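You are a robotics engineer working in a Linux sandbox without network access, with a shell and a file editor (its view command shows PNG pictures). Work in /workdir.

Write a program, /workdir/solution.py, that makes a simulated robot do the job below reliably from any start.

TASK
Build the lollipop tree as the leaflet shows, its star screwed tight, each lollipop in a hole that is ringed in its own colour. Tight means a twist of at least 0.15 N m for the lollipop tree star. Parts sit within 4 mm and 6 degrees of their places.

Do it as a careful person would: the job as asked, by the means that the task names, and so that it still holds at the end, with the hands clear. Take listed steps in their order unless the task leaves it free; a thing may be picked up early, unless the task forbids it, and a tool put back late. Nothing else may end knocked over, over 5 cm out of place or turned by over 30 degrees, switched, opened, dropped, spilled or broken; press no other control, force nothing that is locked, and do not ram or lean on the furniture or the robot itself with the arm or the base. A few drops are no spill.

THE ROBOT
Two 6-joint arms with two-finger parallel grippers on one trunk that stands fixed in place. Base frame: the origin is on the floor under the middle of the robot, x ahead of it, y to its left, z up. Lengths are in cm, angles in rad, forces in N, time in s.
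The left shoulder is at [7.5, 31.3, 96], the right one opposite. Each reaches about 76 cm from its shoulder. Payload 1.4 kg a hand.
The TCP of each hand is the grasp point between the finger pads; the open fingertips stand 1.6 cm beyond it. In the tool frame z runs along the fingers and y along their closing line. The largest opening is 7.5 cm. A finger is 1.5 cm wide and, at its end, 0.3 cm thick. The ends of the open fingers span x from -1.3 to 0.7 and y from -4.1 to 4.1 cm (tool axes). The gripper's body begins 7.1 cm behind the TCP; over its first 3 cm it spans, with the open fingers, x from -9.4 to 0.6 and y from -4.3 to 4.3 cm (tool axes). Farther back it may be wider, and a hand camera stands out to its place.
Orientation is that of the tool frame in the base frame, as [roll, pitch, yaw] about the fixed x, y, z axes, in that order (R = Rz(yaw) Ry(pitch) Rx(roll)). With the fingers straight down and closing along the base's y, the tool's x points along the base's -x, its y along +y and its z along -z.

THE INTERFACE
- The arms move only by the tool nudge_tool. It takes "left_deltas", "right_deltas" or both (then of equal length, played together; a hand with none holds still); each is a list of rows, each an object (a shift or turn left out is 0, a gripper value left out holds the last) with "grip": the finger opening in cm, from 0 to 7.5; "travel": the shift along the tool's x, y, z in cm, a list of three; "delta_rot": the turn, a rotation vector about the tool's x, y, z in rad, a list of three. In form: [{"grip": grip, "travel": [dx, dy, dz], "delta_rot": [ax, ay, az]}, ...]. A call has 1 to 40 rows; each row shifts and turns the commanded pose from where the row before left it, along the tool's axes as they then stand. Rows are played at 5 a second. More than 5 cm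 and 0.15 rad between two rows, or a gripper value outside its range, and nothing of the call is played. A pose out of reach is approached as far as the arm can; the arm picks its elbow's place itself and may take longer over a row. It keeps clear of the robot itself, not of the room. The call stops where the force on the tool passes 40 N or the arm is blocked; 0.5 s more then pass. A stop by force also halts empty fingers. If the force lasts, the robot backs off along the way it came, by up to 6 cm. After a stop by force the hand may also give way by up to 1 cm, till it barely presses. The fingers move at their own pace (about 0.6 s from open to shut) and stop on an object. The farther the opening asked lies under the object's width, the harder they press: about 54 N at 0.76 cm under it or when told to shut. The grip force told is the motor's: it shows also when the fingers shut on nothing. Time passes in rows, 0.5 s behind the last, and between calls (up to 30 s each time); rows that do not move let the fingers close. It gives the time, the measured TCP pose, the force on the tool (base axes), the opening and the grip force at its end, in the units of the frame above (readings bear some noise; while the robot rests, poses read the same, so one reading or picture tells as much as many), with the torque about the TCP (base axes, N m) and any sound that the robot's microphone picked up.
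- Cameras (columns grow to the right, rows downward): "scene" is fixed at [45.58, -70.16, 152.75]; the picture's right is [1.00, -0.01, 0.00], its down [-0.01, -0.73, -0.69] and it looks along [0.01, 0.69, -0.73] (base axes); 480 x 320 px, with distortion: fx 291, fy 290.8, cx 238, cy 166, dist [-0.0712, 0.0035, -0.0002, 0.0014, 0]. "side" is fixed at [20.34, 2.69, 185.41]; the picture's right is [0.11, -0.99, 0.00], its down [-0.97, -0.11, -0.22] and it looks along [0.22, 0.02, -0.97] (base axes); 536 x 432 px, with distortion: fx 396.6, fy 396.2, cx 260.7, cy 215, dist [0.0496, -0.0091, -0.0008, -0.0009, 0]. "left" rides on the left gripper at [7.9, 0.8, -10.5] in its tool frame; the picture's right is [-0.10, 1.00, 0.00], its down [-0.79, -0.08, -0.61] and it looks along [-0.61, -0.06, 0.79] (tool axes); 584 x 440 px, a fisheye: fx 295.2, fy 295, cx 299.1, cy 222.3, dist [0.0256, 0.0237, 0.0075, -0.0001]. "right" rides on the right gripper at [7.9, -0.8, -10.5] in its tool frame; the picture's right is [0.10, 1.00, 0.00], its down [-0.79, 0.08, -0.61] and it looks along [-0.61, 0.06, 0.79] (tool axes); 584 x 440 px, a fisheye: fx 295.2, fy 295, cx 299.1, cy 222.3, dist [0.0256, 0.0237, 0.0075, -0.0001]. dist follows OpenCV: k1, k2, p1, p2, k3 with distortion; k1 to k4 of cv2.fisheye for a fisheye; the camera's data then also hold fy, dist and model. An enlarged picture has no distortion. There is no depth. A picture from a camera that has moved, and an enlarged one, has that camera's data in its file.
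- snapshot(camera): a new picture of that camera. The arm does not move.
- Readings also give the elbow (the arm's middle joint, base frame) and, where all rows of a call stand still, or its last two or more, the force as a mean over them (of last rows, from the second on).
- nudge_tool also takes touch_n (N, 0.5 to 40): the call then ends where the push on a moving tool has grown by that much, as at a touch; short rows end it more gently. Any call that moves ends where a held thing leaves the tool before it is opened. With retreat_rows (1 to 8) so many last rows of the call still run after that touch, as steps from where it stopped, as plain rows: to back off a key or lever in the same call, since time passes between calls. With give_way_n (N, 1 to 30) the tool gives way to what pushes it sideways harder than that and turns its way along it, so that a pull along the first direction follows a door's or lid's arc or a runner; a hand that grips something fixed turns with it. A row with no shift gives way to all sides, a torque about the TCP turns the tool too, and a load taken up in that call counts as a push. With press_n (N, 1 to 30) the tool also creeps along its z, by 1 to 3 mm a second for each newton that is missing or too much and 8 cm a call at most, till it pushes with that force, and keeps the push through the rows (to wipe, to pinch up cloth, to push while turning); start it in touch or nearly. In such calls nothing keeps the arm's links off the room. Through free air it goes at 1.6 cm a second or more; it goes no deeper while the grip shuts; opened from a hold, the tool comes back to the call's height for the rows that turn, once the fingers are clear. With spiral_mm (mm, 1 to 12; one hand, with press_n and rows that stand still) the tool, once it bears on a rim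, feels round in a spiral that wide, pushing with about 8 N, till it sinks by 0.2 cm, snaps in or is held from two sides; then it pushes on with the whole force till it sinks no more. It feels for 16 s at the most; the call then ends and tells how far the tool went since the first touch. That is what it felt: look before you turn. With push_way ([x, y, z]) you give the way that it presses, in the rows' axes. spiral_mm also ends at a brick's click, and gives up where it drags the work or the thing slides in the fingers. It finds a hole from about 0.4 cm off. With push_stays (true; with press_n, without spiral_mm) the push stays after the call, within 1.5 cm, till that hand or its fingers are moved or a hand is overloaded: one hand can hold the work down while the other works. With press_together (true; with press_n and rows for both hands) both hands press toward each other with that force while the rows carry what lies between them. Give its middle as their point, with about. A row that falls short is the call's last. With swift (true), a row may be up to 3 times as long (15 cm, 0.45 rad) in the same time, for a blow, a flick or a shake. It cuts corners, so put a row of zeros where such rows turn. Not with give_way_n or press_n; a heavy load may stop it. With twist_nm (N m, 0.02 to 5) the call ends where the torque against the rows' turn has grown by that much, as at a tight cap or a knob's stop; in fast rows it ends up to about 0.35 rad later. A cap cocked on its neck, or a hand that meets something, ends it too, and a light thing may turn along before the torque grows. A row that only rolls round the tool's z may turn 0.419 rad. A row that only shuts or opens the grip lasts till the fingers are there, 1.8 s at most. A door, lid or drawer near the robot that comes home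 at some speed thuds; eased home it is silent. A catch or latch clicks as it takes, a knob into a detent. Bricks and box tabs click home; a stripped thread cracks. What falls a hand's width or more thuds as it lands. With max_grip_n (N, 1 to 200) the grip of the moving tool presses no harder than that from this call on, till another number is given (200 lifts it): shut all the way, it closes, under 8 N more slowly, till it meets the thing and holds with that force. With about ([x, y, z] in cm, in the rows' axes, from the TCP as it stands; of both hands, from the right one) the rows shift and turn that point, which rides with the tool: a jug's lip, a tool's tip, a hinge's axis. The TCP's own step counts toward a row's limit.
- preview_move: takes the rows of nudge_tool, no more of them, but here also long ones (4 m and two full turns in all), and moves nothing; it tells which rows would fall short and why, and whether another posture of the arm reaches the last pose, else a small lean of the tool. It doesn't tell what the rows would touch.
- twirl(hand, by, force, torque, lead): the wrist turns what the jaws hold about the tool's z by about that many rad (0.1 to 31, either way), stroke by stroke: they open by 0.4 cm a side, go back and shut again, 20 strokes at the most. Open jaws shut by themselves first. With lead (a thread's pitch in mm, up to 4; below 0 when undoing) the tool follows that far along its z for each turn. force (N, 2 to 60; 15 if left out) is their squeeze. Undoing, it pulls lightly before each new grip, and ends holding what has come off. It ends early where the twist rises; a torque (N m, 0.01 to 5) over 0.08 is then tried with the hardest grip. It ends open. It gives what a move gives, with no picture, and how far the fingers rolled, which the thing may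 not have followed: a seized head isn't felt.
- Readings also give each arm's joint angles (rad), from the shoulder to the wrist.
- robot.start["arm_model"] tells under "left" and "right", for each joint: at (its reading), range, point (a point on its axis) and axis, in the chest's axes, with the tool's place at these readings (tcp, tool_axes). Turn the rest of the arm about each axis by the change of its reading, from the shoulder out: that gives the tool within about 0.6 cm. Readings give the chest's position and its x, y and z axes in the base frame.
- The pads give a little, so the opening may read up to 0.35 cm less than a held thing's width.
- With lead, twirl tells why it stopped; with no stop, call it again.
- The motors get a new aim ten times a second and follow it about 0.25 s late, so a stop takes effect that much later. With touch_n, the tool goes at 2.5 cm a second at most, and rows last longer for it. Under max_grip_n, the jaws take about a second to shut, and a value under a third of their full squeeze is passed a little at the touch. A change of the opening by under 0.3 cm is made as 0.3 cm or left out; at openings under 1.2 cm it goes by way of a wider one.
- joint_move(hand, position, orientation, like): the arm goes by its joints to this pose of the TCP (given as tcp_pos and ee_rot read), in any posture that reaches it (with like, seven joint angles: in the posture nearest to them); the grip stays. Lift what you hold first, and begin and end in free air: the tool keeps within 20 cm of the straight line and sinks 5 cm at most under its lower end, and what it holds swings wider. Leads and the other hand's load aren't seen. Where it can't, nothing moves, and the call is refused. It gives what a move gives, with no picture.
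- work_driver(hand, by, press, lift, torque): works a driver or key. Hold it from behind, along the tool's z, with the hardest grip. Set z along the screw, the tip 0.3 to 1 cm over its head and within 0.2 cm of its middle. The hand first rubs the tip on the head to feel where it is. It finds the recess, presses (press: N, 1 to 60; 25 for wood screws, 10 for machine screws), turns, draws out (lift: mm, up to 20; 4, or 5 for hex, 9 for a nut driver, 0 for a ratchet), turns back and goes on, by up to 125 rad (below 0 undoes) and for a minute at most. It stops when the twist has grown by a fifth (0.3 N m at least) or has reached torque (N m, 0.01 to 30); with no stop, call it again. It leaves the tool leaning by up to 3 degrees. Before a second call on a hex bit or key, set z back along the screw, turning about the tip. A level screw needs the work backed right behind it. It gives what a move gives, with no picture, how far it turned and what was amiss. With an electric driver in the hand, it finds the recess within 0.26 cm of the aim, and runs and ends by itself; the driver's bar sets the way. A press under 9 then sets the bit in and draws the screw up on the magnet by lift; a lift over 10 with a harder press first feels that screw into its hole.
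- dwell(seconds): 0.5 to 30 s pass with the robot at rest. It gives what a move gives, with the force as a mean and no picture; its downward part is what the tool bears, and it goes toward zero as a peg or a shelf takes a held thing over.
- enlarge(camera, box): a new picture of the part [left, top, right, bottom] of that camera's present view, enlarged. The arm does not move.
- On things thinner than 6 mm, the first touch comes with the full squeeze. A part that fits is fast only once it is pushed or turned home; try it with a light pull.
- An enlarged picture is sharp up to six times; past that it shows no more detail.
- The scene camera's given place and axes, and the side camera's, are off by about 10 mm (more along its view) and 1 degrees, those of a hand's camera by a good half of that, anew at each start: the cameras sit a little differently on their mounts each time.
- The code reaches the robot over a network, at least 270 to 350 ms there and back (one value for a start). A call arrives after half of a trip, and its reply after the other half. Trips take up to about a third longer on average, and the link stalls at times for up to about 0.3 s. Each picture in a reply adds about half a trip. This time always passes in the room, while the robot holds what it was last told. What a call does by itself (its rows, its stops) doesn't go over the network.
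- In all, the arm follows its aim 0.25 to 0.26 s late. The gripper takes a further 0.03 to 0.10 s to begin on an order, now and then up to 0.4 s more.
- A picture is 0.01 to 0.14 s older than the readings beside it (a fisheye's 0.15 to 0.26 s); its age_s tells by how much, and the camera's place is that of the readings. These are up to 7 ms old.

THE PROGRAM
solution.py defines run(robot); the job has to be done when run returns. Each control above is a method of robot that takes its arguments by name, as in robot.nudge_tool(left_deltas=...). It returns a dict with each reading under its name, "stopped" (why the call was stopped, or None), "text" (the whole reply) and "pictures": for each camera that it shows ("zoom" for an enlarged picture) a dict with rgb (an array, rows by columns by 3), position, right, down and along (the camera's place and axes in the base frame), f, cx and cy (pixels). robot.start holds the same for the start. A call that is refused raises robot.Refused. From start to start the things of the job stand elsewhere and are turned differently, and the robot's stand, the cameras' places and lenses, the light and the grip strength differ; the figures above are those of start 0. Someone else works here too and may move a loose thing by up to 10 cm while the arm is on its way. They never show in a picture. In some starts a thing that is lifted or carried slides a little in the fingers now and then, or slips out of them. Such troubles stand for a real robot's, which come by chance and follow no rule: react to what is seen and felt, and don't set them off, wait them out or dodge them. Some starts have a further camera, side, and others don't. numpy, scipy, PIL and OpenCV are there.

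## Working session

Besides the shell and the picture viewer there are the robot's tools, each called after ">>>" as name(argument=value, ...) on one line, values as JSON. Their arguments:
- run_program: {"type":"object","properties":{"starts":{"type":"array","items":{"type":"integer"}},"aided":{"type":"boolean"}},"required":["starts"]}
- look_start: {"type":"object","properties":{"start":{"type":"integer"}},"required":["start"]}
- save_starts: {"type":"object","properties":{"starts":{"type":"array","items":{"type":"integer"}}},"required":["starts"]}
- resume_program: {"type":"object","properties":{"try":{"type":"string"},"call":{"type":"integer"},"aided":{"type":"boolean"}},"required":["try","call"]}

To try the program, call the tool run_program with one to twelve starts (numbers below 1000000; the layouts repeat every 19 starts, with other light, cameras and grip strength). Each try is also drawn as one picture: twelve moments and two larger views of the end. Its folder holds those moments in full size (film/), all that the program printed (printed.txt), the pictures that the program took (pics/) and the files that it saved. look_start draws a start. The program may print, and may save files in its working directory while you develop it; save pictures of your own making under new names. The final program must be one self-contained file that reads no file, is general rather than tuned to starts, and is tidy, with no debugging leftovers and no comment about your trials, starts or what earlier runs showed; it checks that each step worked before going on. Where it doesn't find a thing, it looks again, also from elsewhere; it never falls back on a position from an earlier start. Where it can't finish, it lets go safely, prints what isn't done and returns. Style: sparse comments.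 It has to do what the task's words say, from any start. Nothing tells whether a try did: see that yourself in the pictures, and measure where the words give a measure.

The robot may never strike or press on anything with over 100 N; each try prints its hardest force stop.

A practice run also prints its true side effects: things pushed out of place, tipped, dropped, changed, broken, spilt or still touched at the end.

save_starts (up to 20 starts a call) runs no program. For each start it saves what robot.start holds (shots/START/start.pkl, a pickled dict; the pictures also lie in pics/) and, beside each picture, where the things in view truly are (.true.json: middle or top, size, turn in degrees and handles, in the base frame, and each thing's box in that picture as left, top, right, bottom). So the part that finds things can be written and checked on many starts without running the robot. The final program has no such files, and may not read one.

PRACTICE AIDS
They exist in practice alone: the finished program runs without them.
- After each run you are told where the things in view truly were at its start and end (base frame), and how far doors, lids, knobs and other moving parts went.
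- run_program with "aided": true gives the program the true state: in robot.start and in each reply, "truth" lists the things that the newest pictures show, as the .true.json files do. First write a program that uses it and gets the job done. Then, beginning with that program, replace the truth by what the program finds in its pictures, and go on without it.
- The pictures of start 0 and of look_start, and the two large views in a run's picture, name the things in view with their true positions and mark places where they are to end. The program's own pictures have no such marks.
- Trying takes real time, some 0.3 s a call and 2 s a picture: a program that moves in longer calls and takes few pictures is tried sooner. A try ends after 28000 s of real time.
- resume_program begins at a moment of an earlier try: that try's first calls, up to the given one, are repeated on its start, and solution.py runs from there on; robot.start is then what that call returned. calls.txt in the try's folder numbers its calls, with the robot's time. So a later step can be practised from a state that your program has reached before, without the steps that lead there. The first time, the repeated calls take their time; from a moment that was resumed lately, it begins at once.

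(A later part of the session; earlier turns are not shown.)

```bash
cd /workdir; cat dev/p6.py dev/p7.py
```

```text
# ---------------------------------------------------------------- choosing grasps

BACK = 6.0
NEVER = 1e3
REGRASP = 16
NOTCHES = 48


class Grasp:
    """A tool pose in a part's frame that closes on the part's axis at a height, slanted from that axis.

    bother counts against taking the part this way and finish against setting it in place this way."""

    def __init__(self, zone, width, height, slant, depth, roll=0, across=-0.3, skew=0, bother=0.0, finish=NEVER):
        self.zone, self.width, self.bother, self.finish = zone, width, bother, finish
        self.point = np.array([across, 0, depth])
        self.G = pose(height * Z) @ turn(Z, np.radians(roll)) @ turn(X, np.radians(skew)) @ turn(Y, PI - np.radians(slant)) @ pose(-self.point)

    def follows(self, grasp):
        return self.zone != grasp.zone or self.zone == 'side'


def grasps_of(kind):
    steep = [s * sign for s in range(45, 136, 15) for sign in (1, -1)]
    if kind == 'lollipop':
        upright = itertools.product(range(-10, 41, 10), (-40, -30, -15, 15, 30, 40), [0.9])
        lying = itertools.product((60, 80, 100), (-30, 30), [0.85])
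        for slant, skew, depth in [*itertools.product(range(-120, 121, 10), [0], (0.5, 0.85)), *upright, *lying]:
            finish = ((slant - 10) / 23) ** 2 + (skew / 50) ** 2 + (slant < 0) if -10 <= slant <= 50 else NEVER
            yield Grasp('ball', 2.62, 0, slant, depth, across=-0.2, skew=skew, bother=depth, finish=finish)
        for height, slant, (depth, risk) in itertools.product((2.8, 3.4, 4.2, 5.2, 6.2), steep, ((0.6, 0.2), (0.95, 0.9), (1.2, 3))):
            yield Grasp('stick', 2 * STICK, -height, slant, depth, bother=risk + 0.2 * abs(height - 4.2) + abs(abs(slant) - 90) / 60)
    if kind == 'trunk':
        for slant in range(-100, 101, 10):
            yield Grasp('shaft', SQUARE, 9.4, slant, 0.3, finish=((slant - 35) / 30) ** 2 if 0 <= slant <= 70 else NEVER)
        for height, slant, roll, depth in itertools.product((2.5, 4), steep, range(0, 90, 15), (0.3, 0.7)):
            yield Grasp('body', 3.0, height, slant, depth, roll, bother=depth + 0.2 * abs(height - 4) + abs(abs(slant) - 90) / 60)
    if kind == 'tier':
        for slant, roll in itertools.product(range(0, 51, 10), range(0, 90, 10)):
            yield Grasp('hub', 3.3, DISC + 0.1 + 0.5 * np.sin(np.radians(slant)), slant, 1.6, roll, 0.1, finish=((slant - 10) / 20) ** 2)
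    if kind == 'bead':
        for slant, height in itertools.product(range(-170, 181, 10), (0.9, 1.3, 1.7)):
            yield Grasp('side', 2.8, height, slant, 0.7, bother=abs(height - 1.5), finish=((slant - 20) / 30) ** 2 if 0 <= slant <= 70 else NEVER)
    if kind == 'star':
        for slant in range(-100, 101, 10):
            yield Grasp('plate', 1.12, 3.9 + 0.2 * (10 < slant < 80), slant, 0.7, finish=((slant - 50) / 50) ** 2 if 0 <= slant <= 90 else NEVER)
        for slant, roll, depth in itertools.product(steep, range(0, 180, 15), (0.5, 0.9)):
            yield Grasp('hub', 2.65, 0.75, slant, depth, roll, 0, bother=depth + abs(abs(slant) - 90) / 60,
                        finish=1 + (slant / 90) ** 2 if 50 < slant < 100 else NEVER)


def suits(grasp, kind):
    """Whether the hand gets there without meeting the rest of the part."""
    shut, coming = spheres(grasp.G, hand(grasp.width + 0.16)), spheres(grasp.G @ pose(-np.arange(0.5, BACK)[:, None] * Z), hand(grasp.width + 0.6))
    return min(gaps(shut, SOLIDS[kind]).min(), gaps(coming, SOLIDS[kind]).min()) > -0.02


GRASPS = {kind: [g for g in grasps_of(kind) if suits(g, kind)] for kind in SHAPES}
SYMMETRY = {'lollipop': 24, 'trunk': 4, 'tier': 4, 'bead': 24, 'star': 2}
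ENTRY = {'lollipop': -TIP, 'trunk': -PEG, 'tier': 0, 'bead': 0, 'star': 0}
SUNK = {'lollipop': 1.5, 'trunk': PEG, 'tier': SHAFT - BODY, 'bead': ROD - BODY - HUB, 'star': 0}
RISE = {'lollipop': 3.0, 'trunk': 3.0, 'tier': 8.0, 'bead': 4.8, 'star': 2.2}


def spins(count):
    return turn(Z, np.arange(count) * 2 * PI / count)


def pinch(gap):
    """The cost of a narrow gap."""
    return np.where(gap > -0.1, 5 * np.exp(-np.maximum(gap, -0.1) / 0.25) + 0.5 * np.exp(-np.abs(gap)), NEVER)


def strain(q):
    """The cost of a posture near the joints' limits or the stretched arm."""
    room = leeway(q)
    return np.where(room > 0.03, 2 * np.exp(-np.abs(room) / 0.08) + 2 * np.exp(-(np.nan_to_num(q[..., 2]) - LOW[2]).clip(0) / 0.15), NEVER)


def sweeps(cost):
    """From costs for each notch of a full turn, how many notches the hand can go on clockwise from each."""
    return np.cumprod([np.roll(cost < 2.5, k, -2) for k in range(32)], 0).sum(0) - 1


def padded(balls):
    return balls * [1, 1, 1, 1.25] + [0, 0, 0, 0.12]


def crowding(arm, hold, width, G, widths):
    """The cost of a second hand taking a part at each of G while the first has it in a hold."""
    first = padded(np.vstack([spheres(hold @ pose(-back * Z), arm.gripper(width + 1.2)) for back in (0, 2.5, 5)]))
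    gap = np.zeros(len(G))
    for width in set(widths):
        second = spheres(G[widths == width] @ pose(-np.array([0, 3])[:, None, None] * Z), padded(arm.gripper(width + 1.6)))
        gap[widths == width] = gaps(second, [], first).min((0, 2))
    return pinch(gap / 2 - 0.1)


class Planner(Table):
    passing = {}

    def awkwardness(self, kind):
        """For each grasp, how hard it is to hand the part on from it."""
        if kind not in self.passing:
            grasps, costs = GRASPS[kind], []
            for grasp in grasps:
                others = [g for g in grasps if g.follows(grasp)]
                others = self.random.choice([g for g in others if g.finish < 2] or others or grasps, 60)
                G = self.random.choice(spins(SYMMETRY[kind]), 60) @ np.array([g.G for g in others])
                costs.append(np.sort(crowding(self.arms[0], grasp.G, grasp.width, G, np.array([g.width for g in others])))[1])
            self.passing[kind] = 3 + 2 * np.array(costs)
        return self.passing[kind]

    def trial(self, arm, T, stages, skip, give=0.0):
        """The cost of tool poses, each tried in stages: a shift in the room, a step back and an opening.

        give is how far the hand may count on being pushed aside at the end of its way."""
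        paths = [arm.ik(pose(shift) @ T @ pose(-back * Z)) for shift, back, _ in stages]
        cost = np.max([strain(q) for q in paths], 0)
        gap = np.full(cost.shape, FAR)
        for q, (shift, back, width) in zip(paths, stages):
            alive = (cost < NEVER) & (gap > -0.1)
            more = give * max(1 - (back + norm(shift)) / 2, 0)
            gap[alive] = np.minimum(gap[alive], self.clearance(arm, q[alive], width, skip, None, alone=True) + more)
        return cost + pinch(gap)

    def blindness(self, eyes, points, thing):
        """From 0 to 1, how nearly other things hide one of a thing's points from each of the eyes."""
        lines = points[..., None, :] + (eyes[:, None, None] - points[..., None, :]) * np.linspace(0.1, 0.85, 18)[:, None]
        free = gaps(np.pad(lines, [(0, 0)] * 3 + [(0, 1)]), self.solids([thing])).min((1, 2))
        return np.clip(1 - free / 0.7, 0, 1) ** 2

    def settings(self, arm, thing, holds, width, places):
        """Tool poses that set the thing in each place, for each hold and each way round, and their costs."""
        T = np.asarray(places)[:, None, None] @ spins(4 if SYMMETRY[thing.kind] == 4 else NOTCHES)[:, None] @ np.asarray(holds)
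        rise, loose = RISE[thing.kind], width + 0.8
        stages = [(0 * Z, back, loose) for back in (0, 1.5, 3, 5)] + [(z * Z, 0, width) for z in (rise / 2, rise)]
        cost = self.trial(arm, T, stages, [thing])
        alive = cost < NEVER
        slim, hover = thing.kind == 'lollipop', (SUNK[thing.kind] + 0.9) * Z
        shown = carry((T @ inv(np.asarray(holds)))[alive], hover + (ENTRY[thing.kind] + np.array([[0], [3]][:1 + slim])) * Z)
        cost[alive] += (3 + 7 * slim) * self.blindness(at(T[alive] @ arm.eye) + hover, shown, thing)
        if thing.kind == 'star':
            cost += 4 * (1 - sweeps(cost).clip(0, 18) / 18)
        return T, cost

    def outlook(self, thing, places):
        """For each arm and grasp, the cost of getting the thing into a place from there."""
        grasps = GRASPS[thing.kind]
        last = [k for k, g in enumerate(grasps) if g.finish < NEVER]
        costs = {arm: np.full(len(grasps), NEVER) for arm in self.arms}
        for arm in self.arms:
            for width in {grasps[k].width for k in last}:
                alike = [k for k in last if grasps[k].width == width]
                cost = self.settings(arm, thing, [grasps[k].G for k in alike], width, places)[1]
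                costs[arm][alike] = 1.5 * cost.min((0, 1)) + [grasps[k].finish for k in alike]
        passing = np.array([[g.bother if g.follows(held) else NEVER for g in grasps] for held in grasps]) + self.awkwardness(thing.kind)[:, None]
        for arm in self.arms * 2:
            costs[arm] = np.minimum(costs[arm], (passing + costs[self.other(arm)]).min(1))
        return {arm: np.minimum(cost, min(c.min() for c in costs.values()) + REGRASP) for arm, cost in costs.items()}

    def best_pick(self, thing, outlook):
        """Cost, arm, grasp, its pose on the thing and the opening for the best way to pick the thing up."""
        grasps = GRASPS[thing.kind]
        G = spins(SYMMETRY[thing.kind])[:, None] @ np.array([g.G for g in grasps])
        T = thing.T @ G
        widths = np.array([g.width for g in grasps])
        best, shown = (NEVER, None, None, None, None), thing.middle - np.array([0 * Z, 5 * Z][:1 + thing.placed])
        for (spare, give), arm, width in itertools.product(((1.6, 0), (0.8, 0), (0.8, 0.7)), self.arms, sorted(set(widths))):
            base = outlook[arm] + [g.bother for g in grasps] + pinch(np.array(spare / 2)) + 0.5 * (1 + axis(T)[..., 2]) + 22 * give
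            for failed in thing.failures:
                base = base + 8 * np.exp(-(norm(T - failed).sum(-1) / 1.5) ** 2)
            chosen = np.argwhere((widths == width) & (base < best[0]) & (axis(T)[..., 2] < -0.1))
            stages = [(0 * Z, back, width + spare) for back in (0, 1, 2, 3.5)] + [(0 * Z, BACK, 5), (4 * Z, 0, width)]
            if len(chosen):
                tools = T[tuple(chosen.T)]
                cost = base[tuple(chosen.T)] + self.trial(arm, tools, stages, [thing], give)
                alive = cost < best[0]
                for back in 0, 4:
                    cost[alive] += 4 * self.blindness(at(tools[alive] @ pose(-back * Z) @ arm.eye), shown, thing)
                if thing.placed:
                    cost += strain(arm.ik(frame(at(thing.T), Z, axis(thing.T, 0)) @ G[tuple(chosen.T)]))
                spin, k = chosen[np.argmin(cost)]
                if cost.min() < best[0]:
                    best = (cost.min(), arm, grasps[k], G[spin, k], width + spare)
        return best

    def best_meeting(self, giver, outlook, limit):
        """The giver's joint angles, and the taker's grasp with its pose on the thing, for handing the load over; or None."""
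        thing, taker = giver.load, self.other(giver)
        grasps = GRASPS[thing.kind]
        G = spins(SYMMETRY[thing.kind])[:, None] @ np.array([g.G for g in grasps])
        cost = np.tile(outlook[taker] + [g.bother if g.follows(giver.grasp) else NEVER for g in grasps], (len(G), 1))
        alive = cost < min(cost.min() + 4, limit)
        cost[~alive] = NEVER
        cost[alive] += crowding(giver, giver.hold, giver.width, G[alive], np.array([g.width for g in grasps])[alive.nonzero()[1]])
        options = np.argwhere(cost < min(cost.min() + 2.5, NEVER))
        if cost.min() > limit:
            return None

        count = 30000
        spots = carry(self.mat, self.random.uniform([-8, -24, 7], [12, 24, 26], (count, 3)))
        tools = pose(spots, Rotation.from_quat(self.random.normal(size=(count, 4))).as_matrix())
        q = giver.ik(tools)
        keep = np.flatnonzero((strain(q) < 1) & (axis(tools)[:, 2] < 0.3))[:1500]
        keep = keep[self.clearance(giver, q[keep], alone=True) > 2.5]
        pairs = np.repeat(keep, 60)
        spin, k = options[self.random.integers(len(options), size=len(pairs))].T
        T = tools[pairs] @ inv(giver.hold) @ G[spin, k]
        total = (cost[spin, k] + strain(q[pairs]) + strain(taker.ik(T)) + 0.08 * (spots[pairs, 2] - self.floor)
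                 + 0.3 * np.abs(q[pairs] - giver.q).max(1) + 1.0 * (norm(spots[pairs, :2] - self.base[:2, 3]) < 13))
        LOG('   meeting', len(options), cost.min(), len(keep), (total < NEVER).sum(), total.min()) if OFF == '2' else 0  #D
        for n in np.argsort(total)[:min(400, (total < NEVER).sum())]:
            path = taker.ik(T[n] @ pose(-np.array([0, 3, BACK])[:, None] * Z))
            away = giver.ik(tools[pairs[n]] @ pose(-np.array([0, 5])[:, None] * Z))
            if strain(np.r_[path, away]).max() < 1.5 and self.clearance(giver, away, alone=True).min() > 2:
                if self.clearance(taker, path, 5, alone=True).min() > 2 and self.apart(giver, away, taker, path, grasps[k[n]].width + 1.6):
                    return q[pairs[n]], grasps[k[n]], G[spin[n], k[n]]
        return None

    @staticmethod
    def apart(giver, away, taker, path, width):
        first, second = giver.body(away)[0].reshape(-1, 4), taker.body(path, width)[0].reshape(-1, 4)
        return gaps(padded(first), [], padded(second)).min() > 0


# ---------------------------------------------------------------- handling

SQUEEZE = {'lollipop': 200, 'trunk': 200, 'tier': 200, 'bead': 35, 'star': 35}
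LEAN = {'lollipop': [1.43, 1.43, 1.2, 0.95], 'trunk': [PI / 2], 'tier': [0], 'bead': [0, PI], 'star': [0, 1.79]}


class Hands(Planner):
    def sight(self, arm, thing, more=np.zeros((0, 3)), margin=2.2):
        view = arm.zoom(np.r_[carry(thing.T, FILLING[thing.kind][:, :3]), more], margin)
        other = self.other(arm)
        view.others = other.body(other.q)[0]
        return view

    def spot(self, arm, thing, views, doubt=1.0):
        """Corrects a thing's pose from a new picture, which joins the views; False if it isn't there."""
        views.append(self.sight(arm, thing))
        pivot, sway = pose(MIDDLE[thing.kind] * Z), 0.1 if thing.holder else 0 if thing.upright else 0.04
        spread = doubt * np.array([0.25, 0.25, 0.25, 0.06, 0.06, 0.1 if SYMMETRY[thing.kind] < 5 else 1e-3])
        spread[3:] = 1e-3 if thing.kind == 'lollipop' else spread[3:]
        rolls = [0, 0.5, -0.5] if thing.kind == 'trunk' and len(views) == 1 else [0]
        T, quality = locate(views, thing, thing.T @ turn(Z, rolls), spread, pivot, sway)
        if quality < 0.4:
            views[:] = [self.sight(arm, thing)]
            shifts = carry(frame(0 * Z, thing.middle - at(views[0].T)), circle(7, 0.8))
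            T, quality = locate(views, thing, [T, *pose(shifts) @ thing.T], spread, pivot, sway)
        LOG('   spot', thing.name, at(T) - at(thing.T), np.degrees(rotvec(T @ inv(thing.T))), 'q', quality); SHOT(views[-1], 'spot', (thing.pieces, T))  #D
        seen = quality > 0.35 and angle(axis(T), axis(thing.T)) < 0.45
        if seen:
            thing.T = T
        return seen

    def check_hold(self, arm, view=None):
        """Measures how the load sits in the hand."""
        thing = arm.load
        view = view or self.sight(arm, thing)
        expected, pivot = view.tool @ inv(arm.hold), arm.hold @ pose(arm.grasp.point)
        spread = np.array([0.2, 0.1, 0.2, 0.08, 0.15, 0.08])
        spread[3:] = 1e-3 if arm.grasp.zone == 'ball' else spread[3:]
        T, quality = locate([view], thing, [expected], spread, pivot, 0.15)
        if quality < 0.41:
            wide = self.sight(arm, thing, margin=5.5)
            swung = expected @ pivot @ turn(Y, [0, 0.25, -0.25, 0.5, -0.5, 0.8, -0.8]) @ inv(pivot)
            slid = pose(0.8 * np.array([Z, -Z, axis(T), -axis(T)])) @ expected
            other, better = locate([wide], thing, [*swung[:1 if arm.grasp.zone == 'ball' else None], *slid], spread, pivot, 0.6)
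            if better > quality + 0.05:
                T, quality, view = other, better, wide
        LOG('   hold', thing.name, at(inv(view.tool) @ T), axis(inv(view.tool) @ T), 'moved', at(inv(view.tool) @ T) - at(inv(arm.hold)), np.degrees(angle(axis(T), axis(expected))), 'q', quality); SHOT(view, 'hold', (thing.pieces, T))  #D
        if quality < 0.22:
            raise Lost(thing)
        arm.hold = inv(T) @ view.tool
        thing.T = arm.T @ inv(arm.hold)

    def take(self, arm, thing, grasp, G, opening, views):
        """Closes the hand, which stands back from the grasp, on the thing."""
        near = G @ pose(-2.5 * Z)
        roomy = self.clearance(arm, arm.ik(thing.T @ near), 4, [thing]) > 0.4
        arm.slide(arm.bias @ thing.T @ near, 6, width=max(opening, 4 * roomy))
        if not self.spot(arm, thing, views, 0.5) and not thing.holder:
            arm.back_off(BACK - 2.5)
            return False
        bias = arm.settle(thing.T @ near, grasp.point, 0.15, 3)
        arm.grip(opening)
        arm.slide(bias @ thing.T @ G, 3)
        arm.settle(thing.T @ G, grasp.point, 0.12, 2)
        LOG('   take', arm.name, grasp.zone, 'off', at(inv(thing.T @ G) @ arm.T), np.degrees(rotvec(inv(thing.T @ G) @ arm.T)))  #D
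        return self.close(arm, thing, grasp, G, opening)

    def close(self, arm, thing, grasp, G, opening):
        hold = G @ pose(at(inv(thing.T @ G) @ arm.T) * [1, 0, 1])
        width = arm.grip(0, SQUEEZE[thing.kind])
        LOG('   width', width, grasp.width, arm.robot.last[arm.name + '_finger_force'])  #D
        if not max(grasp.width - 0.45, EMPTY) < width < grasp.width + 0.35:
            arm.grip(max(opening, width + 0.4))
            arm.back_off(BACK)
            return False
        if thing.holder:
            thing.holder.load = None
        thing.holder, arm.load, arm.grasp, arm.hold, arm.held_width = arm, thing, grasp, hold, width
        return True

    def let_go(self, arm, spare, back=5.0):
        if arm.load:
            arm.load.holder, arm.load = None, None
        arm.grip(max(arm.width + spare, 1.3))
        arm.back_off(back)

    def lift(self, arm):
        """Raises the load; a stick that binds in its hole is eased out, or else let go."""
        start, aim = at(arm.T), at(arm.fk(arm.aim))
        for _ in range(3):
            arm.shift_to(aim + 4 * Z)
            if at(arm.bias)[2] < 1.6:
                return True
            astray = unit((at(arm.T) - start) * [1, 1, 0])
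            for sway in 0 * Z, -astray, *carry(frame(0 * Z, Z, astray), circle(3, 0.7)):
                arm.shift_to(aim + sway + 2.6 * Z)
                LOG('   bound', at(arm.T) - start, at(arm.bias), arm.force)  #D
                if at(arm.bias)[2] < 1.1:
                    break
        arm.shift_to(aim + (at(arm.T) - start) * Z)
        self.let_go(arm, 1.2)
        return False

    def pick(self, thing, outlook):
        """Takes a thing and lifts it, unless it stands on the tree."""
        for arm in self.arms:
            if arm.load:
                self.set_aside(arm)
        for _ in range(4):
            cost, arm, grasp, G, opening = self.best_pick(thing, outlook)
            if cost >= NEVER:
                raise Trouble(f'the {thing.name} is out of reach')
            LOG('pick', thing.name, cost, arm.name, grasp.zone, at(thing.T), 'axis in tool', axis(inv(G)), opening, arm.robot.clock)  #D
            self.park(self.other(arm))
            planned, views = thing.T @ G, []
            if not self.reach(arm, arm.ik(planned @ pose(-BACK * Z)), 5.0):
                thing.failures.append(planned)
                continue
            if not self.spot(arm, thing, views):
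                thing.failures.append(planned)
                raise Lost(thing)
            change = inv(planned) @ thing.T @ G
            if norm(at(change)) < 0.5 and norm(rotvec(change)) < 0.1:
                thing.failures.append(planned)
                if self.take(arm, thing, grasp, G, opening, views) and (thing.placed or self.lift(arm)):
                    if not thing.placed:
                        self.check_hold(arm)
                    return
        raise Trouble(f'the {thing.name} was missed')

    def hand_over(self, giver, q, grasp, G):
        thing, taker = giver.load, self.other(giver)
        LOG('hand over', thing.name, 'to', taker.name, grasp.zone, 'axis in tool', axis(inv(G)), at(giver.fk(q)), giver.robot.clock)  #D
        self.park(taker)
        self.go(giver, q)
        self.check_hold(giver)
        self.go(taker, taker.ik(thing.T @ G @ pose(-BACK * Z)), 5.0)
        views = []
        if not self.spot(taker, thing, views):
            views.clear()
        if not self.take(taker, thing, grasp, G, grasp.width + 1.6, views):
            raise Trouble(f'the {thing.name} was not passed on')
        self.let_go(giver, 1.2)
        self.check_hold(taker)
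        self.park(giver)

    def set_aside(self, arm, outlook=None):
        """Lays the load on a free part of the mat, if an outlook is given where it is best taken up again."""
        thing, count = arm.load, 8000
        corner, filling = np.r_[self.mat_size - 4.5, 0], FILLING[thing.kind]
        rolls = self.random.choice(spins(SYMMETRY[thing.kind]), count)
        P = turn(Z, self.random.uniform(-PI, PI, count)) @ turn(X, self.random.choice(LEAN[thing.kind], count)) @ rolls
        lowest = (carry(P, filling[:, :3])[..., 2] - filling[:, 3]).min(1)
        P = self.mat @ pose(self.random.uniform(-corner, corner, (count, 3)) + (0.15 - lowest)[:, None] * Z) @ P
        P = P[(strain(arm.ik(P @ arm.hold)) < 2) & (axis(P @ arm.hold)[:, 2] < -0.2)]
        balls = spheres(P, filling)
        room = np.minimum(gaps(balls, [s for s in self.solids() if s not in self.fixtures[:2]]).min(1),
                          (self.mat_size - np.abs(carry(inv(self.mat), balls[..., :3])[..., :2])).min((1, 2)) - 1)
        stages = [(0 * Z, back, arm.width + 1) for back in (0, 2.5, 5)] + [(4 * Z, 0, arm.width)]
        fall = (at(P)[:, 2] - self.floor - 1.6).clip(0) * (thing.kind == 'lollipop')
        cost = self.trial(arm, P @ arm.hold, stages, [thing], 0.3) + pinch(room / 3) + 0.02 * norm(at(P) - at(thing.T)) + 4 * fall
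        best = np.argsort(cost)[:min(8, (cost < NEVER).sum())]
        for k in best if outlook else ():
            cost[k] += min(self.best_pick(Thing(thing.kind, P[k]), outlook)[0], 50)
        self.park(self.other(arm))
        for k in sorted(best, key=cost.__getitem__):
            LOG('set aside', thing.name, at(P[k]), axis(P[k]), cost[k])  #D
            if self.reach(arm, arm.ik(pose(4 * Z) @ P[k] @ arm.hold)):
                arm.slide(arm.bias @ P[k] @ arm.hold, 3)
                thing.failures = []
                self.let_go(arm, 1.0)
                if fall[k] > 0.5:
                    raise Lost(thing)
                return
        raise Trouble(f'there is no room for the {thing.name}')

    def best_setting(self, arm, place):
        """Cost and tool pose for setting the load in its place as it is held."""
        T, cost = (a[0, :, 0] for a in self.settings(arm, arm.load, [arm.hold], arm.width, [place]))
        cost = cost + 0.1 * np.nan_to_num(np.abs(arm.ik(T) - arm.q).max(-1))
        return cost.min(), T[np.argmin(cost)]

    def bring(self, thing, place, outlook):
        """Gets the thing into a hand that can set it in its place; gives the tool's pose there."""
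        least = min(cost.min() for cost in outlook.values())
        for step in range(7):
            if not thing.holder:
                self.pick(thing, outlook)
            arm = thing.holder
            cost, T = self.best_setting(arm, place)
            LOG('setting', cost, arm.grasp.finish, 'least', least)  #D
            if 1.5 * cost + arm.grasp.finish < least + 7 + 2 * step:
                return T
            meeting = self.best_meeting(arm, outlook, least + REGRASP)
            if meeting:
                self.hand_over(arm, *meeting)
            else:
                self.set_aside(arm, outlook)
        raise Trouble(f'the {thing.name} cannot be turned the right way')
```

```bash
cd /workdir; cat dev/p8.py dev/p8a.py dev/p8b.py
```

```text
# ---------------------------------------------------------------- joining

def radial(mouth):
    """The frame of a mouth on the tree, with x pointing away from the trunk."""
    return pose(mouth) @ turn(Z, np.arctan2(mouth[1], mouth[0]))


class Joint:
    """Leads an arm's load to a mouth: a hole's rim or a peg's top, with z up."""

    def __init__(self, arm, mouth):
        self.arm, self.thing = arm, arm.load
        self.entry = pose(ENTRY[self.thing.kind] * Z)
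        self.bias = at(arm.bias)
        self.face(mouth)

    def face(self, mouth):
        M = inv(mouth) @ self.thing.T
        yaw = np.arctan2(M[1, 0] - M[0, 1], M[0, 0] + M[1, 1])
        self.hole, self.mouth = mouth, mouth @ turn(Z, yaw - wrap(yaw, PI / 2) * (SYMMETRY[self.thing.kind] == 4))

    @property
    def tip(self):
        return at(inv(self.mouth) @ self.thing.T @ self.entry)

    def tool(self, point, tilt=0 * Z):
        return self.mouth @ pose(point) @ turn(tilt) @ inv(self.entry) @ self.arm.hold

    def move(self, point, tilt=0 * Z, speed=2.5, **options):
        self.arm.slide(pose(self.bias) @ self.tool(point, tilt), speed, **options)
        LOG('      to', np.array(point), 'tip', self.tip, 'tilt', np.degrees(rotvec(inv(self.mouth) @ self.thing.T)), 'F', self.arm.force)  #D
        return self.tip

    def trace(self, points, tilt=0 * Z):
        self.arm.slide([pose(self.bias) @ self.tool(point, tilt) for point in points], 1.5)
        LOG('      trace', np.array(points[-1]), 'tip', self.tip, 'tilt', np.degrees(rotvec(inv(self.mouth) @ self.thing.T)), 'F', self.arm.force)  #D
        return self.tip

    def correct(self, miss, share):
        self.bias = self.bias - share * self.mouth[:3, :3] @ miss

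    def hover(self, point, tilt=0 * Z, within=0.12, tries=3):
        for _ in range(tries):
            miss = self.move(point, tilt) - point
            if norm(miss[:2]) < within and abs(miss[2]) < 0.25:
                break
            self.correct(miss, 0.6)

    def drop_in(self, offset):
        """Tries to slip the load's tip in by lowering it straight."""
        for _ in range(2):
            self.hover(offset + 0.35 * Z)
            if self.move(offset - 0.75 * Z, speed=1.5)[2] < -0.38:
                return True
        return False

    def dip(self, corner):
        return np.cross(Z, unit(corner)) * (0.18 if self.thing.kind == 'trunk' else -0.15)

    def corner_in(self, corner, offset):
        """Dips one corner of a square joint in, slides it home along the diagonal and straightens up."""
        tilt = self.dip(corner)
        self.hover(offset - 0.25 * corner + 0.85 * Z, tilt, 0.15, 2)
        self.move(offset - 0.25 * corner - 0.5 * Z, tilt, 1.5)
        self.move(offset + 0.45 * corner - 0.7 * Z, tilt, 1.2)
        self.move(offset + 0.1 * corner - 1.2 * Z, speed=1.5)
        return self.tip[2] < -0.55

    def push_home(self):
        """Pushes the load down, rocking it if it sticks."""
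        depth = SUNK[self.thing.kind]
        for tilt in [0 * Z, *circle(4, 0.035), 0 * Z]:
            tip = self.move(-(depth + 0.9) * Z, tilt)
            if tip[2] < 0.4 - depth:
                self.move([*tip[:2], tip[2] - 0.2])
                return True
        return False

    @property
    def down(self):
        """The way to aim for a straight push down, as the arm yields mostly at its shoulder."""
        out = (at(self.mouth) - self.arm.shoulder) @ self.mouth[:3, :3]
        return -Z + out * [1, 1, 0] * out[2] / norm(out[:2]) ** 2

    def feel_in(self, random):
        """Presses a stick's tip into its hole; where it misses, drags it lightly across."""
        self.hover(0.3 * Z, tries=2)
        hole, path = 0 * Z, [0 * Z]
        for k in range(5):
            tip = self.trace(path + list(hole + circle(4, 0.15) + np.linspace(0.4, 1.0, 4)[:, None] * self.down))
            if tip[2] < -0.4:
                return True
            hole, path = random.normal(0, 0.04 * k, 3) * [1, 1, 0], []
            way = unit((hole - tip) * [1, 1, 0])
            for pull in 0.4, 0.7, 1.0:
                if tip[2] > -0.2 and (hole - tip) @ way > 0.03:
                    self.correct(Z * (tip[2] > 0.1), 0.2)
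                    tip = self.trace([hole + 0.3 * self.down, hole + pull * way + 0.3 * self.down])
        return False

    def sink(self):
        """Lowers a stick to its hole's bottom."""
        bottom, path = -SUNK['lollipop'] * Z, []
        for press in 0.6, 1.2:
            if self.trace([*path, bottom, bottom + press * self.down, bottom + 0.2 * self.down])[2] < -1.35:
                return True
            path = list(circle(4, 0.3, -2))
        return self.tip[2] < -1.2


class Fitter(Hands):
    def marks(self, upper):
        """What can be seen of the tree's base or of its upper part, in the base's frame."""
        if not upper:
            return ring_pieces(BASE_HOLES, self.ring_colours)
        return ring_pieces(TIER_HOLES + BODY * Z, ['pink'] * 4) + [('steel', tube(0.3, ROD - 0.9, ROD, 12))]

    def tree_view(self, arm, thing, mouth, upper, radius=9.5):
        near = np.array([points.mean(0) for _, points in self.marks(upper)])
        return self.sight(arm, thing, carry(self.base, near[norm((near - mouth)[:, :2]) < radius]), 1.5)

    def tree_in(self, view, mouth, upper, doubt=1):
        """The tree's pose as a view shows it around a mouth, and how well."""
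        spread = doubt * np.array([0.25, 0.25, 0.12, 0.025, 0.025, 0.05] if upper else [0.25, 0.25, 0.12, 0.008, 0.008, 0.015])
        attempt = lambda shift: fit([view], self.marks(upper), pose(shift) @ self.base, spread, pivot=pose(mouth * [1, 1, 0]))
        first = attempt(0 * Z)
        tree, quality = first if first[1] > 0.45 else max(first, *map(attempt, circle(6, 0.7)), key=lambda result: result[1])
        LOG('   tree', carry(tree, [mouth])[0] - carry(self.base, [mouth])[0], np.degrees(rotvec(tree @ inv(self.base))), 'q', quality)  #D
        return tree, quality

    def line_up(self, joint, mouth, height):
        """Hovers over a mouth, given in the base's frame, and measures both the load and the tree; gives the change at the tip."""
        arm, upper = joint.arm, mouth[2] > 0 and joint.thing.kind != 'tier'
        point = height * Z
        if joint.thing.kind == 'lollipop':
            # The white tip shows best against the far side of the coloured ring.
            eye = at(inv(joint.mouth) @ joint.tool(point) @ arm.eye)
            behind = -0.85 * unit(eye * [1, 1, 0])
            point = behind + (eye - behind) * height / eye[2]
        joint.move(point, speed=4)
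        view = self.tree_view(arm, joint.thing, mouth, upper)
        before, tip = arm.hold, joint.tip
        self.check_hold(arm, view)
        if norm(rotvec(inv(before) @ arm.hold)) > 0.2:
            raise Trouble(f'the {joint.thing.name} has turned in the hand')
        tree, quality = self.tree_in(view, mouth, upper)
        SHOT(view, 'tree', (self.marks(upper), tree), (arm.load.pieces, arm.load.T))  #D
        if quality < 0.2:
            raise Shifted('the tree is not where it was')
        joint.face(tree @ radial(mouth))
        return norm(joint.tip - tip)

    def enter(self, joint, mouth, offset):
        """Tries once to push the load home."""
        arm, kind = joint.arm, joint.thing.kind
        lead = (ROD - SHAFT) * (kind == 'tier')
        if self.line_up(joint, mouth, lead + 0.9) > 0.35:
            self.line_up(joint, mouth, lead + 0.9)
        if kind == 'lollipop':
            return joint.feel_in(self.random) and joint.sink()
        if SYMMETRY[kind] == 4:
            if lead:
                joint.hover((lead + 0.5) * Z)
            corners = brick([-1, 1], [-1, 1], [0])
            tools = np.array([joint.tool(0 * Z, joint.dip(corner)) for corner in corners])
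            cost = self.trial(arm, tools, [(0 * Z, 0, arm.width), (Z, 0, arm.width)], [joint.thing])
            entered = joint.corner_in(corners[np.argmin(cost + self.random.uniform(0, 0.5, 4))], offset)
        else:
            entered = joint.drop_in(offset)
        return entered and (kind == 'star' or joint.push_home())

    def seat(self, arm, mouth, T):
        """Joins the load, still held, to the tree; T is the tool's pose when it is home."""
        thing = arm.load
        self.park(self.other(arm))
        self.go(arm, arm.ik(pose(RISE[thing.kind] * Z) @ T))
        joint = Joint(arm, self.base @ radial(mouth))
        ahead = unit(at(inv(self.base @ pose(mouth)) @ T @ arm.eye) * [1, 1, 0])
        try:
            for offset in [0 * Z, 0 * Z, *0.2 * self.random.permutation([ahead, -ahead]), *0.2 * self.random.permutation(np.cross([Z, -Z], ahead))]:
                if self.enter(joint, mouth, offset):
                    return joint
            raise Trouble(f'the {thing.name} does not go in')
        except Trouble:
            arm.retreat(max(RISE[thing.kind] - SUNK[thing.kind] - joint.tip[2], 0.5) * Z)
            raise

    def leave(self, joint):
        """Lets go of a part that is home and sees that it stays there."""
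        arm, thing = joint.arm, joint.thing
        self.let_go(arm, 0.8)
        thing.T = home = joint.mouth @ pose(-(SUNK[thing.kind] + ENTRY[thing.kind]) * Z)
        seen = self.spot(arm, thing, [], 2)
        off = thing.middle - carry(home, [MIDDLE[thing.kind] * Z])[0]
        LOG('   left', off, axis(thing.T), TRUTH(arm.robot, thing), arm.robot.clock)  #D
        if not seen or norm(off) > 1.3:
            raise Lost(thing)


# ---------------------------------------------------------------- the star

PLATE = [g for g in GRASPS['star'] if g.zone == 'plate' and g.finish < NEVER]
NOTCH = 2 * PI / NOTCHES
TIGHT = 0.27


class Turner(Fitter):
    def best_stroke(self, star):
        """Arm, grasp, its pose on the star and the number of notches for the next clockwise stroke."""
        T = star.T @ spins(NOTCHES)[:, None] @ np.array([g.G for g in PLATE])
        stages = [(0 * Z, 0, 2.7), (0 * Z, 2.5, 4), (0 * Z, BACK, 5)]
        reach = sweeps(np.array([self.trial(arm, T, stages, [star]) for arm in self.arms]))
        onward = reach.max((0, 2))
        onward = np.maximum(onward, np.roll(onward, NOTCHES // 2))
        options = [(n + 0.8 * min(onward[spin - n + d] for d in (-1, 0, 1)) - 2 * PLATE[k].finish, a, k, spin, n)
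                   for a, k, spin in itertools.product((0, 1), range(len(PLATE)), (0, NOTCHES // 2)) for n in range(1, reach[a, spin, k] + 1)]
        if not options:
            raise Trouble('the star is out of reach')
        _, a, k, spin, n = max(options)
        return self.arms[a], PLATE[k], spins(NOTCHES)[spin] @ PLATE[k].G, n

    def stroke(self, arm, notches):
        """Turns the held star clockwise and lets it go; gives the twist beyond the arm's friction if that is tight, else 0."""
        star = arm.load
        start = pose(-0.2 * Z) @ arm.bias @ star.T
        turned, firm = 0.0, []
        while turned < notches - 0.1 and len(firm) < 6 and (len(firm) < 2 or np.mean(firm[-2:]) < TIGHT):
            steps = turned + np.linspace(0, 0.4 if firm else min(3, notches - turned), 2 if firm else 4)[1:]
            path = arm.ik(start @ turn(Z, -steps * NOTCH) @ arm.hold)
            if leeway(path).min() < 0:
                break
            arm.play(list(path), **({} if firm else {'twist_nm': 0.18}))
            turned = steps[-1] if not arm.stopped else max(turned + 0.3, -rotvec(inv(start) @ star.T)[2] / NOTCH)
            net = arm.torque[2] - np.median(arm.idle_twist)
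            firm = firm + [net] if net > 0.15 or (arm.stopped and not firm) else []
            LOG('      turn', turned * 7.5, 'w', arm.width, 'M', arm.torque[2], 'net', net) if firm else 0  #D
            if not firm:
                arm.idle_twist.append(arm.torque[2])
        self.let_go(arm, 1.8)
        twist_felt = np.mean(firm[-2:]) if len(firm) > 1 else 0
        return twist_felt if twist_felt >= TIGHT or len(firm) == 6 else 0

    def tighten(self, star):
        """Screws the star down, the hands taking turns."""
        for _ in range(40):
            arm, grasp, G, notches = self.best_stroke(star)
            self.park(self.other(arm))
            self.go(arm, arm.ik(star.T @ G @ pose(-BACK * Z)), 4.0)
            if not self.spot(arm, star, [], 2):
                raise Lost(star)
            LOG('stroke', arm.name, notches, at(inv(self.base) @ star.T), arm.robot.clock)  #D
            arm.slide(arm.bias @ star.T @ G, 6)
            if self.close(arm, star, grasp, G, 4.0) and self.stroke(arm, notches):
                return
        raise Trouble('the star does not get tight')

    def screw(self, arm):
        """Starts the star, which the arm holds on the rod, on its thread and screws it tight."""
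        star = arm.load
        T = star.T @ turn(Z, -np.arange(1, 13) * NOTCH) @ arm.hold
        self.stroke(arm, np.cumprod(self.trial(arm, T, [(0 * Z, 0, arm.width + 1.8), (0 * Z, 5, arm.width + 1.8)], [star]) < 4).sum())
        self.tighten(star)


# ---------------------------------------------------------------- the lollipops

LEANING, ASKEW = 0.07, 0.3
DEPTH = {False: 1.6, True: 1.48}


class Planter(Turner):
    """A loose stick tilts least when it leans along or across the rim of the tree; between these ways it topples farther."""

    def standing(self, thing, mouth, view=None, arm=None):
        """The frame of a hole and a lollipop's pose in it, as a view or an arm's camera shows them; or None."""
        upper = mouth[2] > 0
        view = view or self.tree_view(arm, thing, mouth, upper, 13)
        tree, certain = self.tree_in(view, mouth, upper, 2)
        hole = tree @ radial(mouth)
        guesses = np.array([at(inv(hole) @ thing.T) * [1, 1, 0]] if thing.holder else [0 * Z, *circle(4, 0.7)])
        doubt = 0.2 if thing.holder else 0.5
        T, quality = locate([view], thing, hole @ pose(guesses + (TIP - DEPTH[upper]) * Z), [doubt, doubt, 0.03] + [1e-3] * 3, pose())
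        ball = at(inv(hole) @ T)
        LOG('   ball', ball, 'from', at(inv(hole) @ thing.T), 'q', quality); SHOT(view, 'ball', (thing.pieces, T), (self.marks(upper), tree))  #D
        if certain > 0.2 and quality > 0.42 and norm(ball[:2]) < 1.3:
            return hole, frame(ball, ball + 0.9 * Z)
        return None

    def release(self, joint, mouth):
        """Lets go of a lollipop so that it leans squarely in its hole, and measures how it stands."""
        arm, thing, upper = joint.arm, joint.thing, mouth[2] > 0
        if seen := self.standing(thing, mouth, arm=arm):
            thing.T = seen[0] @ seen[1]
            arm.hold = inv(thing.T) @ arm.T
            tree = seen[0] @ inv(radial(mouth))
            # The upper tier rocks under the hand, so the stick is set for the tier at rest and across its rim.
            joint.face(frame(at(tree), axis(self.base if upper else tree), axis(tree, 0)) @ radial(mouth))
        sides = circle(4) @ (inv(joint.mouth) @ joint.hole)[:3, :3].T
        bottom, tilts, spares = -DEPTH[upper] * Z, LEANING * np.cross(Z, sides), (1.6, 1.2, 0.8)
        tools = np.array([joint.tool(bottom, tilt) for tilt in tilts])
        cost = np.array([self.trial(arm, tools, [(0 * Z, back, arm.width + spare) for back in (0, 1.5, 3, 5)], [thing], 0.2) - spare for spare in spares])
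        cost += np.array([0.8, 3, 0, 3] if upper else [0, 0.6, 0.4, 0.6]) + self.random.uniform(0, 0.5, 4)
        n, k = np.unravel_index(cost.argmin(), cost.shape)
        joint.trace([bottom + 0.1 * Z] * 2 + [bottom + 0.08 * sides[k] + (0.05 if upper else 0.15) * joint.down] * 2, tilts[k])
        LOG('   release', k, spares[n], cost[n], 'closing', axis(inv(joint.hole) @ arm.T, 1), 'ball', at(inv(joint.hole) @ thing.T), 'axis', np.degrees(axis(inv(joint.hole) @ thing.T)[:2]))  #D
        self.let_go(arm, spares[n])
        seen = self.standing(thing, mouth, arm=arm)
        if not seen and not self.spot(arm, thing, [], 2):
            raise Lost(thing)
        thing.T = self.base @ radial(mouth) @ (seen[1] if seen else pose((TIP - SUNK['lollipop']) * Z))
        LOG('   LEAN', thing.name, seen and at(seen[1]), 'truth', TRUTH(arm.robot, thing), arm.robot.clock)  #D

    def askew(self, thing, mouth):
        return np.abs(at(inv(self.base @ radial(mouth)) @ thing.T)[:2]).min() > ASKEW

    def set_again(self, thing, mouth):
        """Takes hold of a lollipop in its hole and lets it go anew."""
        before, thing.failures = at(thing.T), []
        self.pick(thing, dict.fromkeys(self.arms, np.array([g.finish for g in GRASPS['lollipop']])))
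        arm = thing.holder
        try:
            self.release(Joint(arm, pose(at(thing.T) - before) @ self.base @ radial(mouth)), mouth)
        finally:
            if arm.load:
                self.let_go(arm, 0.8)
```

```bash
cd /workdir; cat dev/p9.py dev/e9.py dev/dbg.py; cat sm.sh lg.sh
```

```text
# ---------------------------------------------------------------- the job

class Slot:
    """A place on the tree: what belongs there, its mouth in the base's frame, and the thing that fills it."""

    def __init__(self, label, mouth):
        self.label, self.mouth, self.thing = label, mouth, None
        self.kind = 'lollipop' if label in SWEETS else label
        self.home = radial(mouth) @ pose(-(SUNK[self.kind] + ENTRY[self.kind]) * Z)


class Job(Planter):
    def __init__(self, robot):
        super().__init__(robot)
        self.refused, self.slots, self.last_seen = robot.Refused, [], {}

    def build(self):
        self.survey()
        self.assemble()

    def assemble(self):
        core = [Slot('trunk', 0 * Z), Slot('tier', SHAFT * Z), Slot('bead', ROD * Z), Slot('star', ROD * Z)]
        lower = sorted(map(Slot, self.ring_colours, BASE_HOLES), key=lambda slot: -slot.mouth[0])
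        upper = sorted([Slot('pink', hole + BODY * Z) for hole in TIER_HOLES], key=lambda slot: -slot.mouth[0])
        self.slots = core + lower + upper
        for slot in core:
            if not any(self.fill(slot) for _ in range(2)):
                return
        self.refind_base()
        for group in lower, lower + upper:
            for _ in range(4):
                self.plant(group)
                self.inspect(group)
                if not self.undone(group):
                    break
                for slot in group:
                    self.straighten(slot)

    def plant(self, slots):
        """Fills the open slots, first those whose lollipops are easy to pick."""
        for limit in 18, NEVER:
            for k, slot in enumerate(slots):
                # A hole at the back is hard to get at between filled ones.
                hinders = any(not s.thing and s.mouth[0] > 4 and norm(s.mouth - slot.mouth) < 6 for s in slots[:k])
                if not slot.thing and (limit == NEVER or not hinders) and self.fill(slot, limit) and not slot.mouth[2]:
                    self.straighten(slot)

    def undone(self, slots):
        return [slot for slot in slots if not slot.thing or slot.kind == 'lollipop' and self.askew(slot.thing, slot.mouth)]

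    def straighten(self, slot):
        for _ in range(4):
            if slot.thing and self.askew(slot.thing, slot.mouth):
                try:
                    self.set_again(slot.thing, slot.mouth)
                except (Trouble, self.refused) as trouble:
                    self.recover(trouble)
                SAVE(f'at{CALLS[0]}', (self,))  #D

    def fill(self, slot, limit=NEVER):
        """Fills a slot, unless picking a thing for it costs more than the limit."""
        thing = None
        for _ in range(6):
            try:
                place = self.base @ slot.home
                if not (thing and thing.holder):
                    loose = self.loose(slot.label)
                    if not loose:
                        break
                    outlook = self.outlook(loose[0], [place])
                    costs = [self.best_pick(t, outlook)[0] for t in loose]
                    if min(costs) >= min(limit + min(cost.min() for cost in outlook.values()), NEVER):
                        break
                    thing = loose[np.argmin(costs)]
                self.mount(thing, slot, self.bring(thing, place, outlook))
                break
            except (Trouble, self.refused) as trouble:
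                self.recover(trouble)
        self.empty_hands()
        LOG('FILLED' if slot.thing else 'OPEN', slot.label, slot.mouth, self.arms[0].robot.clock); SAVE(f'at{CALLS[0]}', (self,))  #D
        return bool(slot.thing)

    def mount(self, thing, slot, T):
        arm = thing.holder
        joint = self.seat(arm, slot.mouth, T)
        if thing.kind == 'star':
            self.screw(arm)
        elif thing.kind == 'lollipop':
            self.release(joint, slot.mouth)
        else:
            self.leave(joint)
            thing.T = self.base @ slot.home
        slot.thing, thing.placed = thing, True

    def recover(self, trouble):
        LOG('TROUBLE', repr(trouble))  #D
        try:
            if isinstance(trouble, Lost):
                self.forget(trouble.thing)
            elif isinstance(trouble, Shifted):
                self.refind_base()
        except (Trouble, self.refused) as further:
            LOG('FURTHER', repr(further))  #D
            pass

    def forget(self, thing):
        arm = thing.holder
        if arm and arm.width > EMPTY:
            self.set_aside(arm)
        elif arm:
            arm.load, thing.holder = None, None
        self.last_seen[thing.label] = thing.middle, thing.failures
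        self.things.remove(thing)
        for slot in self.slots:
            if slot.thing is thing:
                slot.thing = None

    def empty_hands(self):
        for arm in self.arms:
            for _ in range(3):
                try:
                    if arm.load:
                        self.set_aside(arm)
                except (Trouble, self.refused) as trouble:
                    self.recover(trouble)

    def loose(self, label):
        """The things with this label that are still to be placed; missing ones are looked for."""
        known = lambda: [t for t in self.things if t.label == label]
        middle, failures = self.last_seen.pop(label, (None, []))
        areas = [(pose([*middle[:2], self.floor + 2]), 10, 4)] if middle is not None else []
        sides = sorted((-1, 1), key=lambda side: -side * (middle[1] if areas else 1))
        areas += [(self.mat @ pose([3, 24 * side, 2]), 22, 8) for side in sides]
        views = []
        for centre, half, count in areas:
            if len(known()) >= WANTED[label]:
                break
            arm = self.arms[int(centre[1, 3] < self.base[1, 3])]
            self.park(self.other(arm))
            self.cover(arm, level_grid(centre, (-min(half, 18), min(half, 18) + 1), (-half, half + 1), 2.5).reshape(-1, 3), count, views)
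            for thing in self.find(label, list(views)):
                LOG('   found', thing.name, at(thing.T), axis(thing.T))  #D
                if len(known()) < WANTED[label] and all(norm(thing.middle - t.middle) > 2 for t in known()) and not self.on_tree(thing):
                    thing.failures = failures
                    self.things.append(thing)
        return [t for t in known() if not t.placed]

    def on_tree(self, thing):
        return any(solid.distance(thing.middle) < 0.6 for t in self.things if t.placed for solid in solids_of(t))

    def refind_base(self):
        """Finds the base anew from its rings; what is on it moves along."""
        views = []
        for arm in self.arms:
            self.park(self.other(arm))
            self.cover(arm, carry(self.base, BASE_HOLES), 2, views, 32)
        marks = [(view.on_level(px, self.base[2, 3]), hole) for view in views for px, hue, _ in ring_marks(view, 31) if view.ray(px)[2] < -0.4
                 for hole, colour in zip(BASE_HOLES, self.ring_colours) if hue[colour] < min(hue.values()) + 0.1]
        if len(marks) < 12:
            raise Trouble('the base is not in sight')
        points, holes = map(np.array, zip(*marks))
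        turns = pose(R=self.base[:3, :3]) @ turn(Z, np.arange(-1.55, 1.55, 0.03))
        middles = points - carry(turns, holes)
        votes = np.array([np.maximum(0.8 - cdist(m, m), 0).sum(1) for m in middles])
        k, n = np.unravel_index(votes.argmax(), votes.shape)
        base, count = fit_rings(views, pose(middles[k, n]) @ turns[k], BASE_HOLES, [1, 1, 0.05, 0.002, 0.002, 0.1], (1.0, 0.6, 0.4))
        LOG('   base', at(inv(self.base) @ base), np.degrees(rotvec(inv(self.base) @ base)), count)  #D
        if count < 6:
            raise Trouble('the base is not in sight')
        for thing in self.things:
            if thing.placed:
                thing.T = base @ inv(self.base) @ thing.T
        self.base = base

    def inspect(self, slots):
        """Looks the lollipops over: measures how they lean and opens the slots of those that are gone."""
        views, filled = [], [slot for slot in slots if slot.thing]
        for arm in self.arms * 2:
            unseen = [at(slot.thing.T) for slot in filled if len(slot.thing.showing(views)) < 2]
            if unseen:
                self.park(self.other(arm))
                self.cover(arm, np.array(unseen), 2, views)
        for slot in filled:
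            if len(slot.thing.showing(views)) < 2:
                LOG('GONE', slot.label, slot.mouth)  #D
                self.forget(slot.thing)
                continue
            seen = [self.standing(slot.thing, slot.mouth, view) for view in slot.thing.showing(views)[:3]]
            if any(seen):
                ball = np.median([at(s[1]) for s in seen if s], 0)
                slot.thing.T = self.base @ radial(slot.mouth) @ frame(ball, ball + 0.9 * Z)
                LOG('   SEEN', slot.label, slot.mouth, ball, 'truth', TRUTH(self.arms[0].robot, slot.thing))  #D

    def withdraw(self):
        self.empty_hands()
        for arm in self.arms * 2:
            try:
                self.park(arm)
            except (Trouble, self.refused):
                pass
        faults = [f'{slot.label} ({"askew" if slot.thing else "missing"})' for slot in self.undone(self.slots)] if self.slots else ['the whole tree']
        print('Not done: ' + ', '.join(faults) if faults else 'The lollipop tree is built.')


def run(robot):
    robot = Spy(robot)  #D
    job = Job(robot)
    try:
        job.build()
    except (Trouble, robot.Refused) as trouble:
        print('Stopped:', trouble)
    job.withdraw()
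import pickle, time, os, io, types
np.set_printoptions(precision=2, suppress=True, linewidth=170)
CALLS = [0]
OFF = os.environ.get('OFF')
def LOG(*a):
    a = [round(float(x), 2) if isinstance(x, (float, np.floating)) else x for x in a]
    if OFF: print(*a)
    else:
        with open('log.txt', 'a') as f: print(CALLS[0], *a, file=f)
_G = globals()
class _P(pickle.Pickler):
    def persistent_id(self, o):
        if type(o).__name__ in ('Robot', 'Spy'): return 'robot'
        if isinstance(o, type) and _G.get(o.__name__) is o and o.__module__ == __name__: return 'class:' + o.__name__
        if isinstance(o, dict) and 'smooth' in o: return 'cache'
class _U(pickle.Unpickler):
    robot = None
    def persistent_load(self, k):
        return self.robot if k == 'robot' else {} if k == 'cache' else _G.get(k[6:], _G['Job'])
def SAVE(name, obj):
    if OFF: return
    with open(name + '.pkl', 'wb') as f: _P(f).dump(obj)
def LOAD(path, robot=None):
    u = _U(open(path, 'rb')); u.robot = robot
    return u.load()
class Spy:
    def __init__(self, robot):
        self.r = robot; self.start = robot.start; self.Refused = robot.Refused; self.truth = robot.start.get('truth'); self.clock = 0
    def __getattr__(self, name):
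        def call(**kw):
            CALLS[0] += 1
            r = getattr(self.r, name)(**kw)
            if r.get('truth'): self.truth = r['truth']
            self.clock = r.get('clock', self.clock); self.last = r
            for k in r:
                if 'sound' in k or 'heard' in k: LOG('   SOUND', k, r[k])
            return r
        return call
KEEP = 1
def SHOT(v, tag, *shapes):
    if OFF: return
    im = v.rgb.copy(); os.makedirs('dbg', exist_ok=True)
    if KEEP: SAVE(f'dbg/{CALLS[0]:04d}_{tag}', (v, shapes))
    for pieces, T in shapes:
        p, n, px, w = edges(v, pieces, T, .1)
        for a, b in zip(v.project(carry(T, p)), w):
            cv2.circle(im, tuple(int(round(c)) for c in a), 1, (0, 255, 0) if b > .25 else (255, 0, 0), -1)
    cv2.putText(im, f'{CALLS[0]} {tag}', (5, 30), 0, 1, (255, 255, 0), 2)
    os.makedirs('dbg', exist_ok=True); cv2.imwrite(f'dbg/{CALLS[0]:04d}_{tag}.jpg', im[..., ::-1])
def REVIVE(path, robot, cls):
    robot = Spy(robot); t, *rest = LOAD(path, robot); t.__class__ = cls
    for a in t.arms: a.robot = robot; a.read(robot.start); a.__dict__.setdefault('idle_twist', [.1])
    for x in t.things: x.failures = []; x.label = x.colour if x.kind == 'lollipop' else x.kind; x.pieces = Thing(x.kind, x.T, x.colour if x.kind == 'lollipop' else None).pieces
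    level = t.arms[0].shoulder[2]; t.stand = [block((-30, -44, level - 16), (17.7, 44, level - 6)), block((-12, -7, level - 6), (6, 7, level + 90))]
    t.refused = robot.Refused; t.__dict__.setdefault('slots', []); t.__dict__.setdefault('last_seen', {})
    return t
def TRUTH(robot, thing):
    L = [x for x in robot.truth or [] if thing.name.split()[0] in x['name']]
    x = min(L, key=lambda x: norm(at(thing.T) - x['centre'])) if L else None
    return x and (x['centre'], x['tilt'], x['yaw'])
#!/bin/bash
# sm.sh RUN : short story of a run
grep -E "^[0-9]+ (pick|hand over|set aside|TROUBLE|FURTHER|FILLED|OPEN|GONE|stroke)|  stop|  found|  bound|no route|  base|  cut" runs/$1/log.txt | cut -c1-${2:-150}
#!/bin/bash
# lg.sh RUN a b
awk -v a=$2 -v b=$3 '$1>=a && $1<=b' runs/$1/log.txt | cut -c1-${4:-190} | sed 's/  */ /g; s/\[ /[/g'
```

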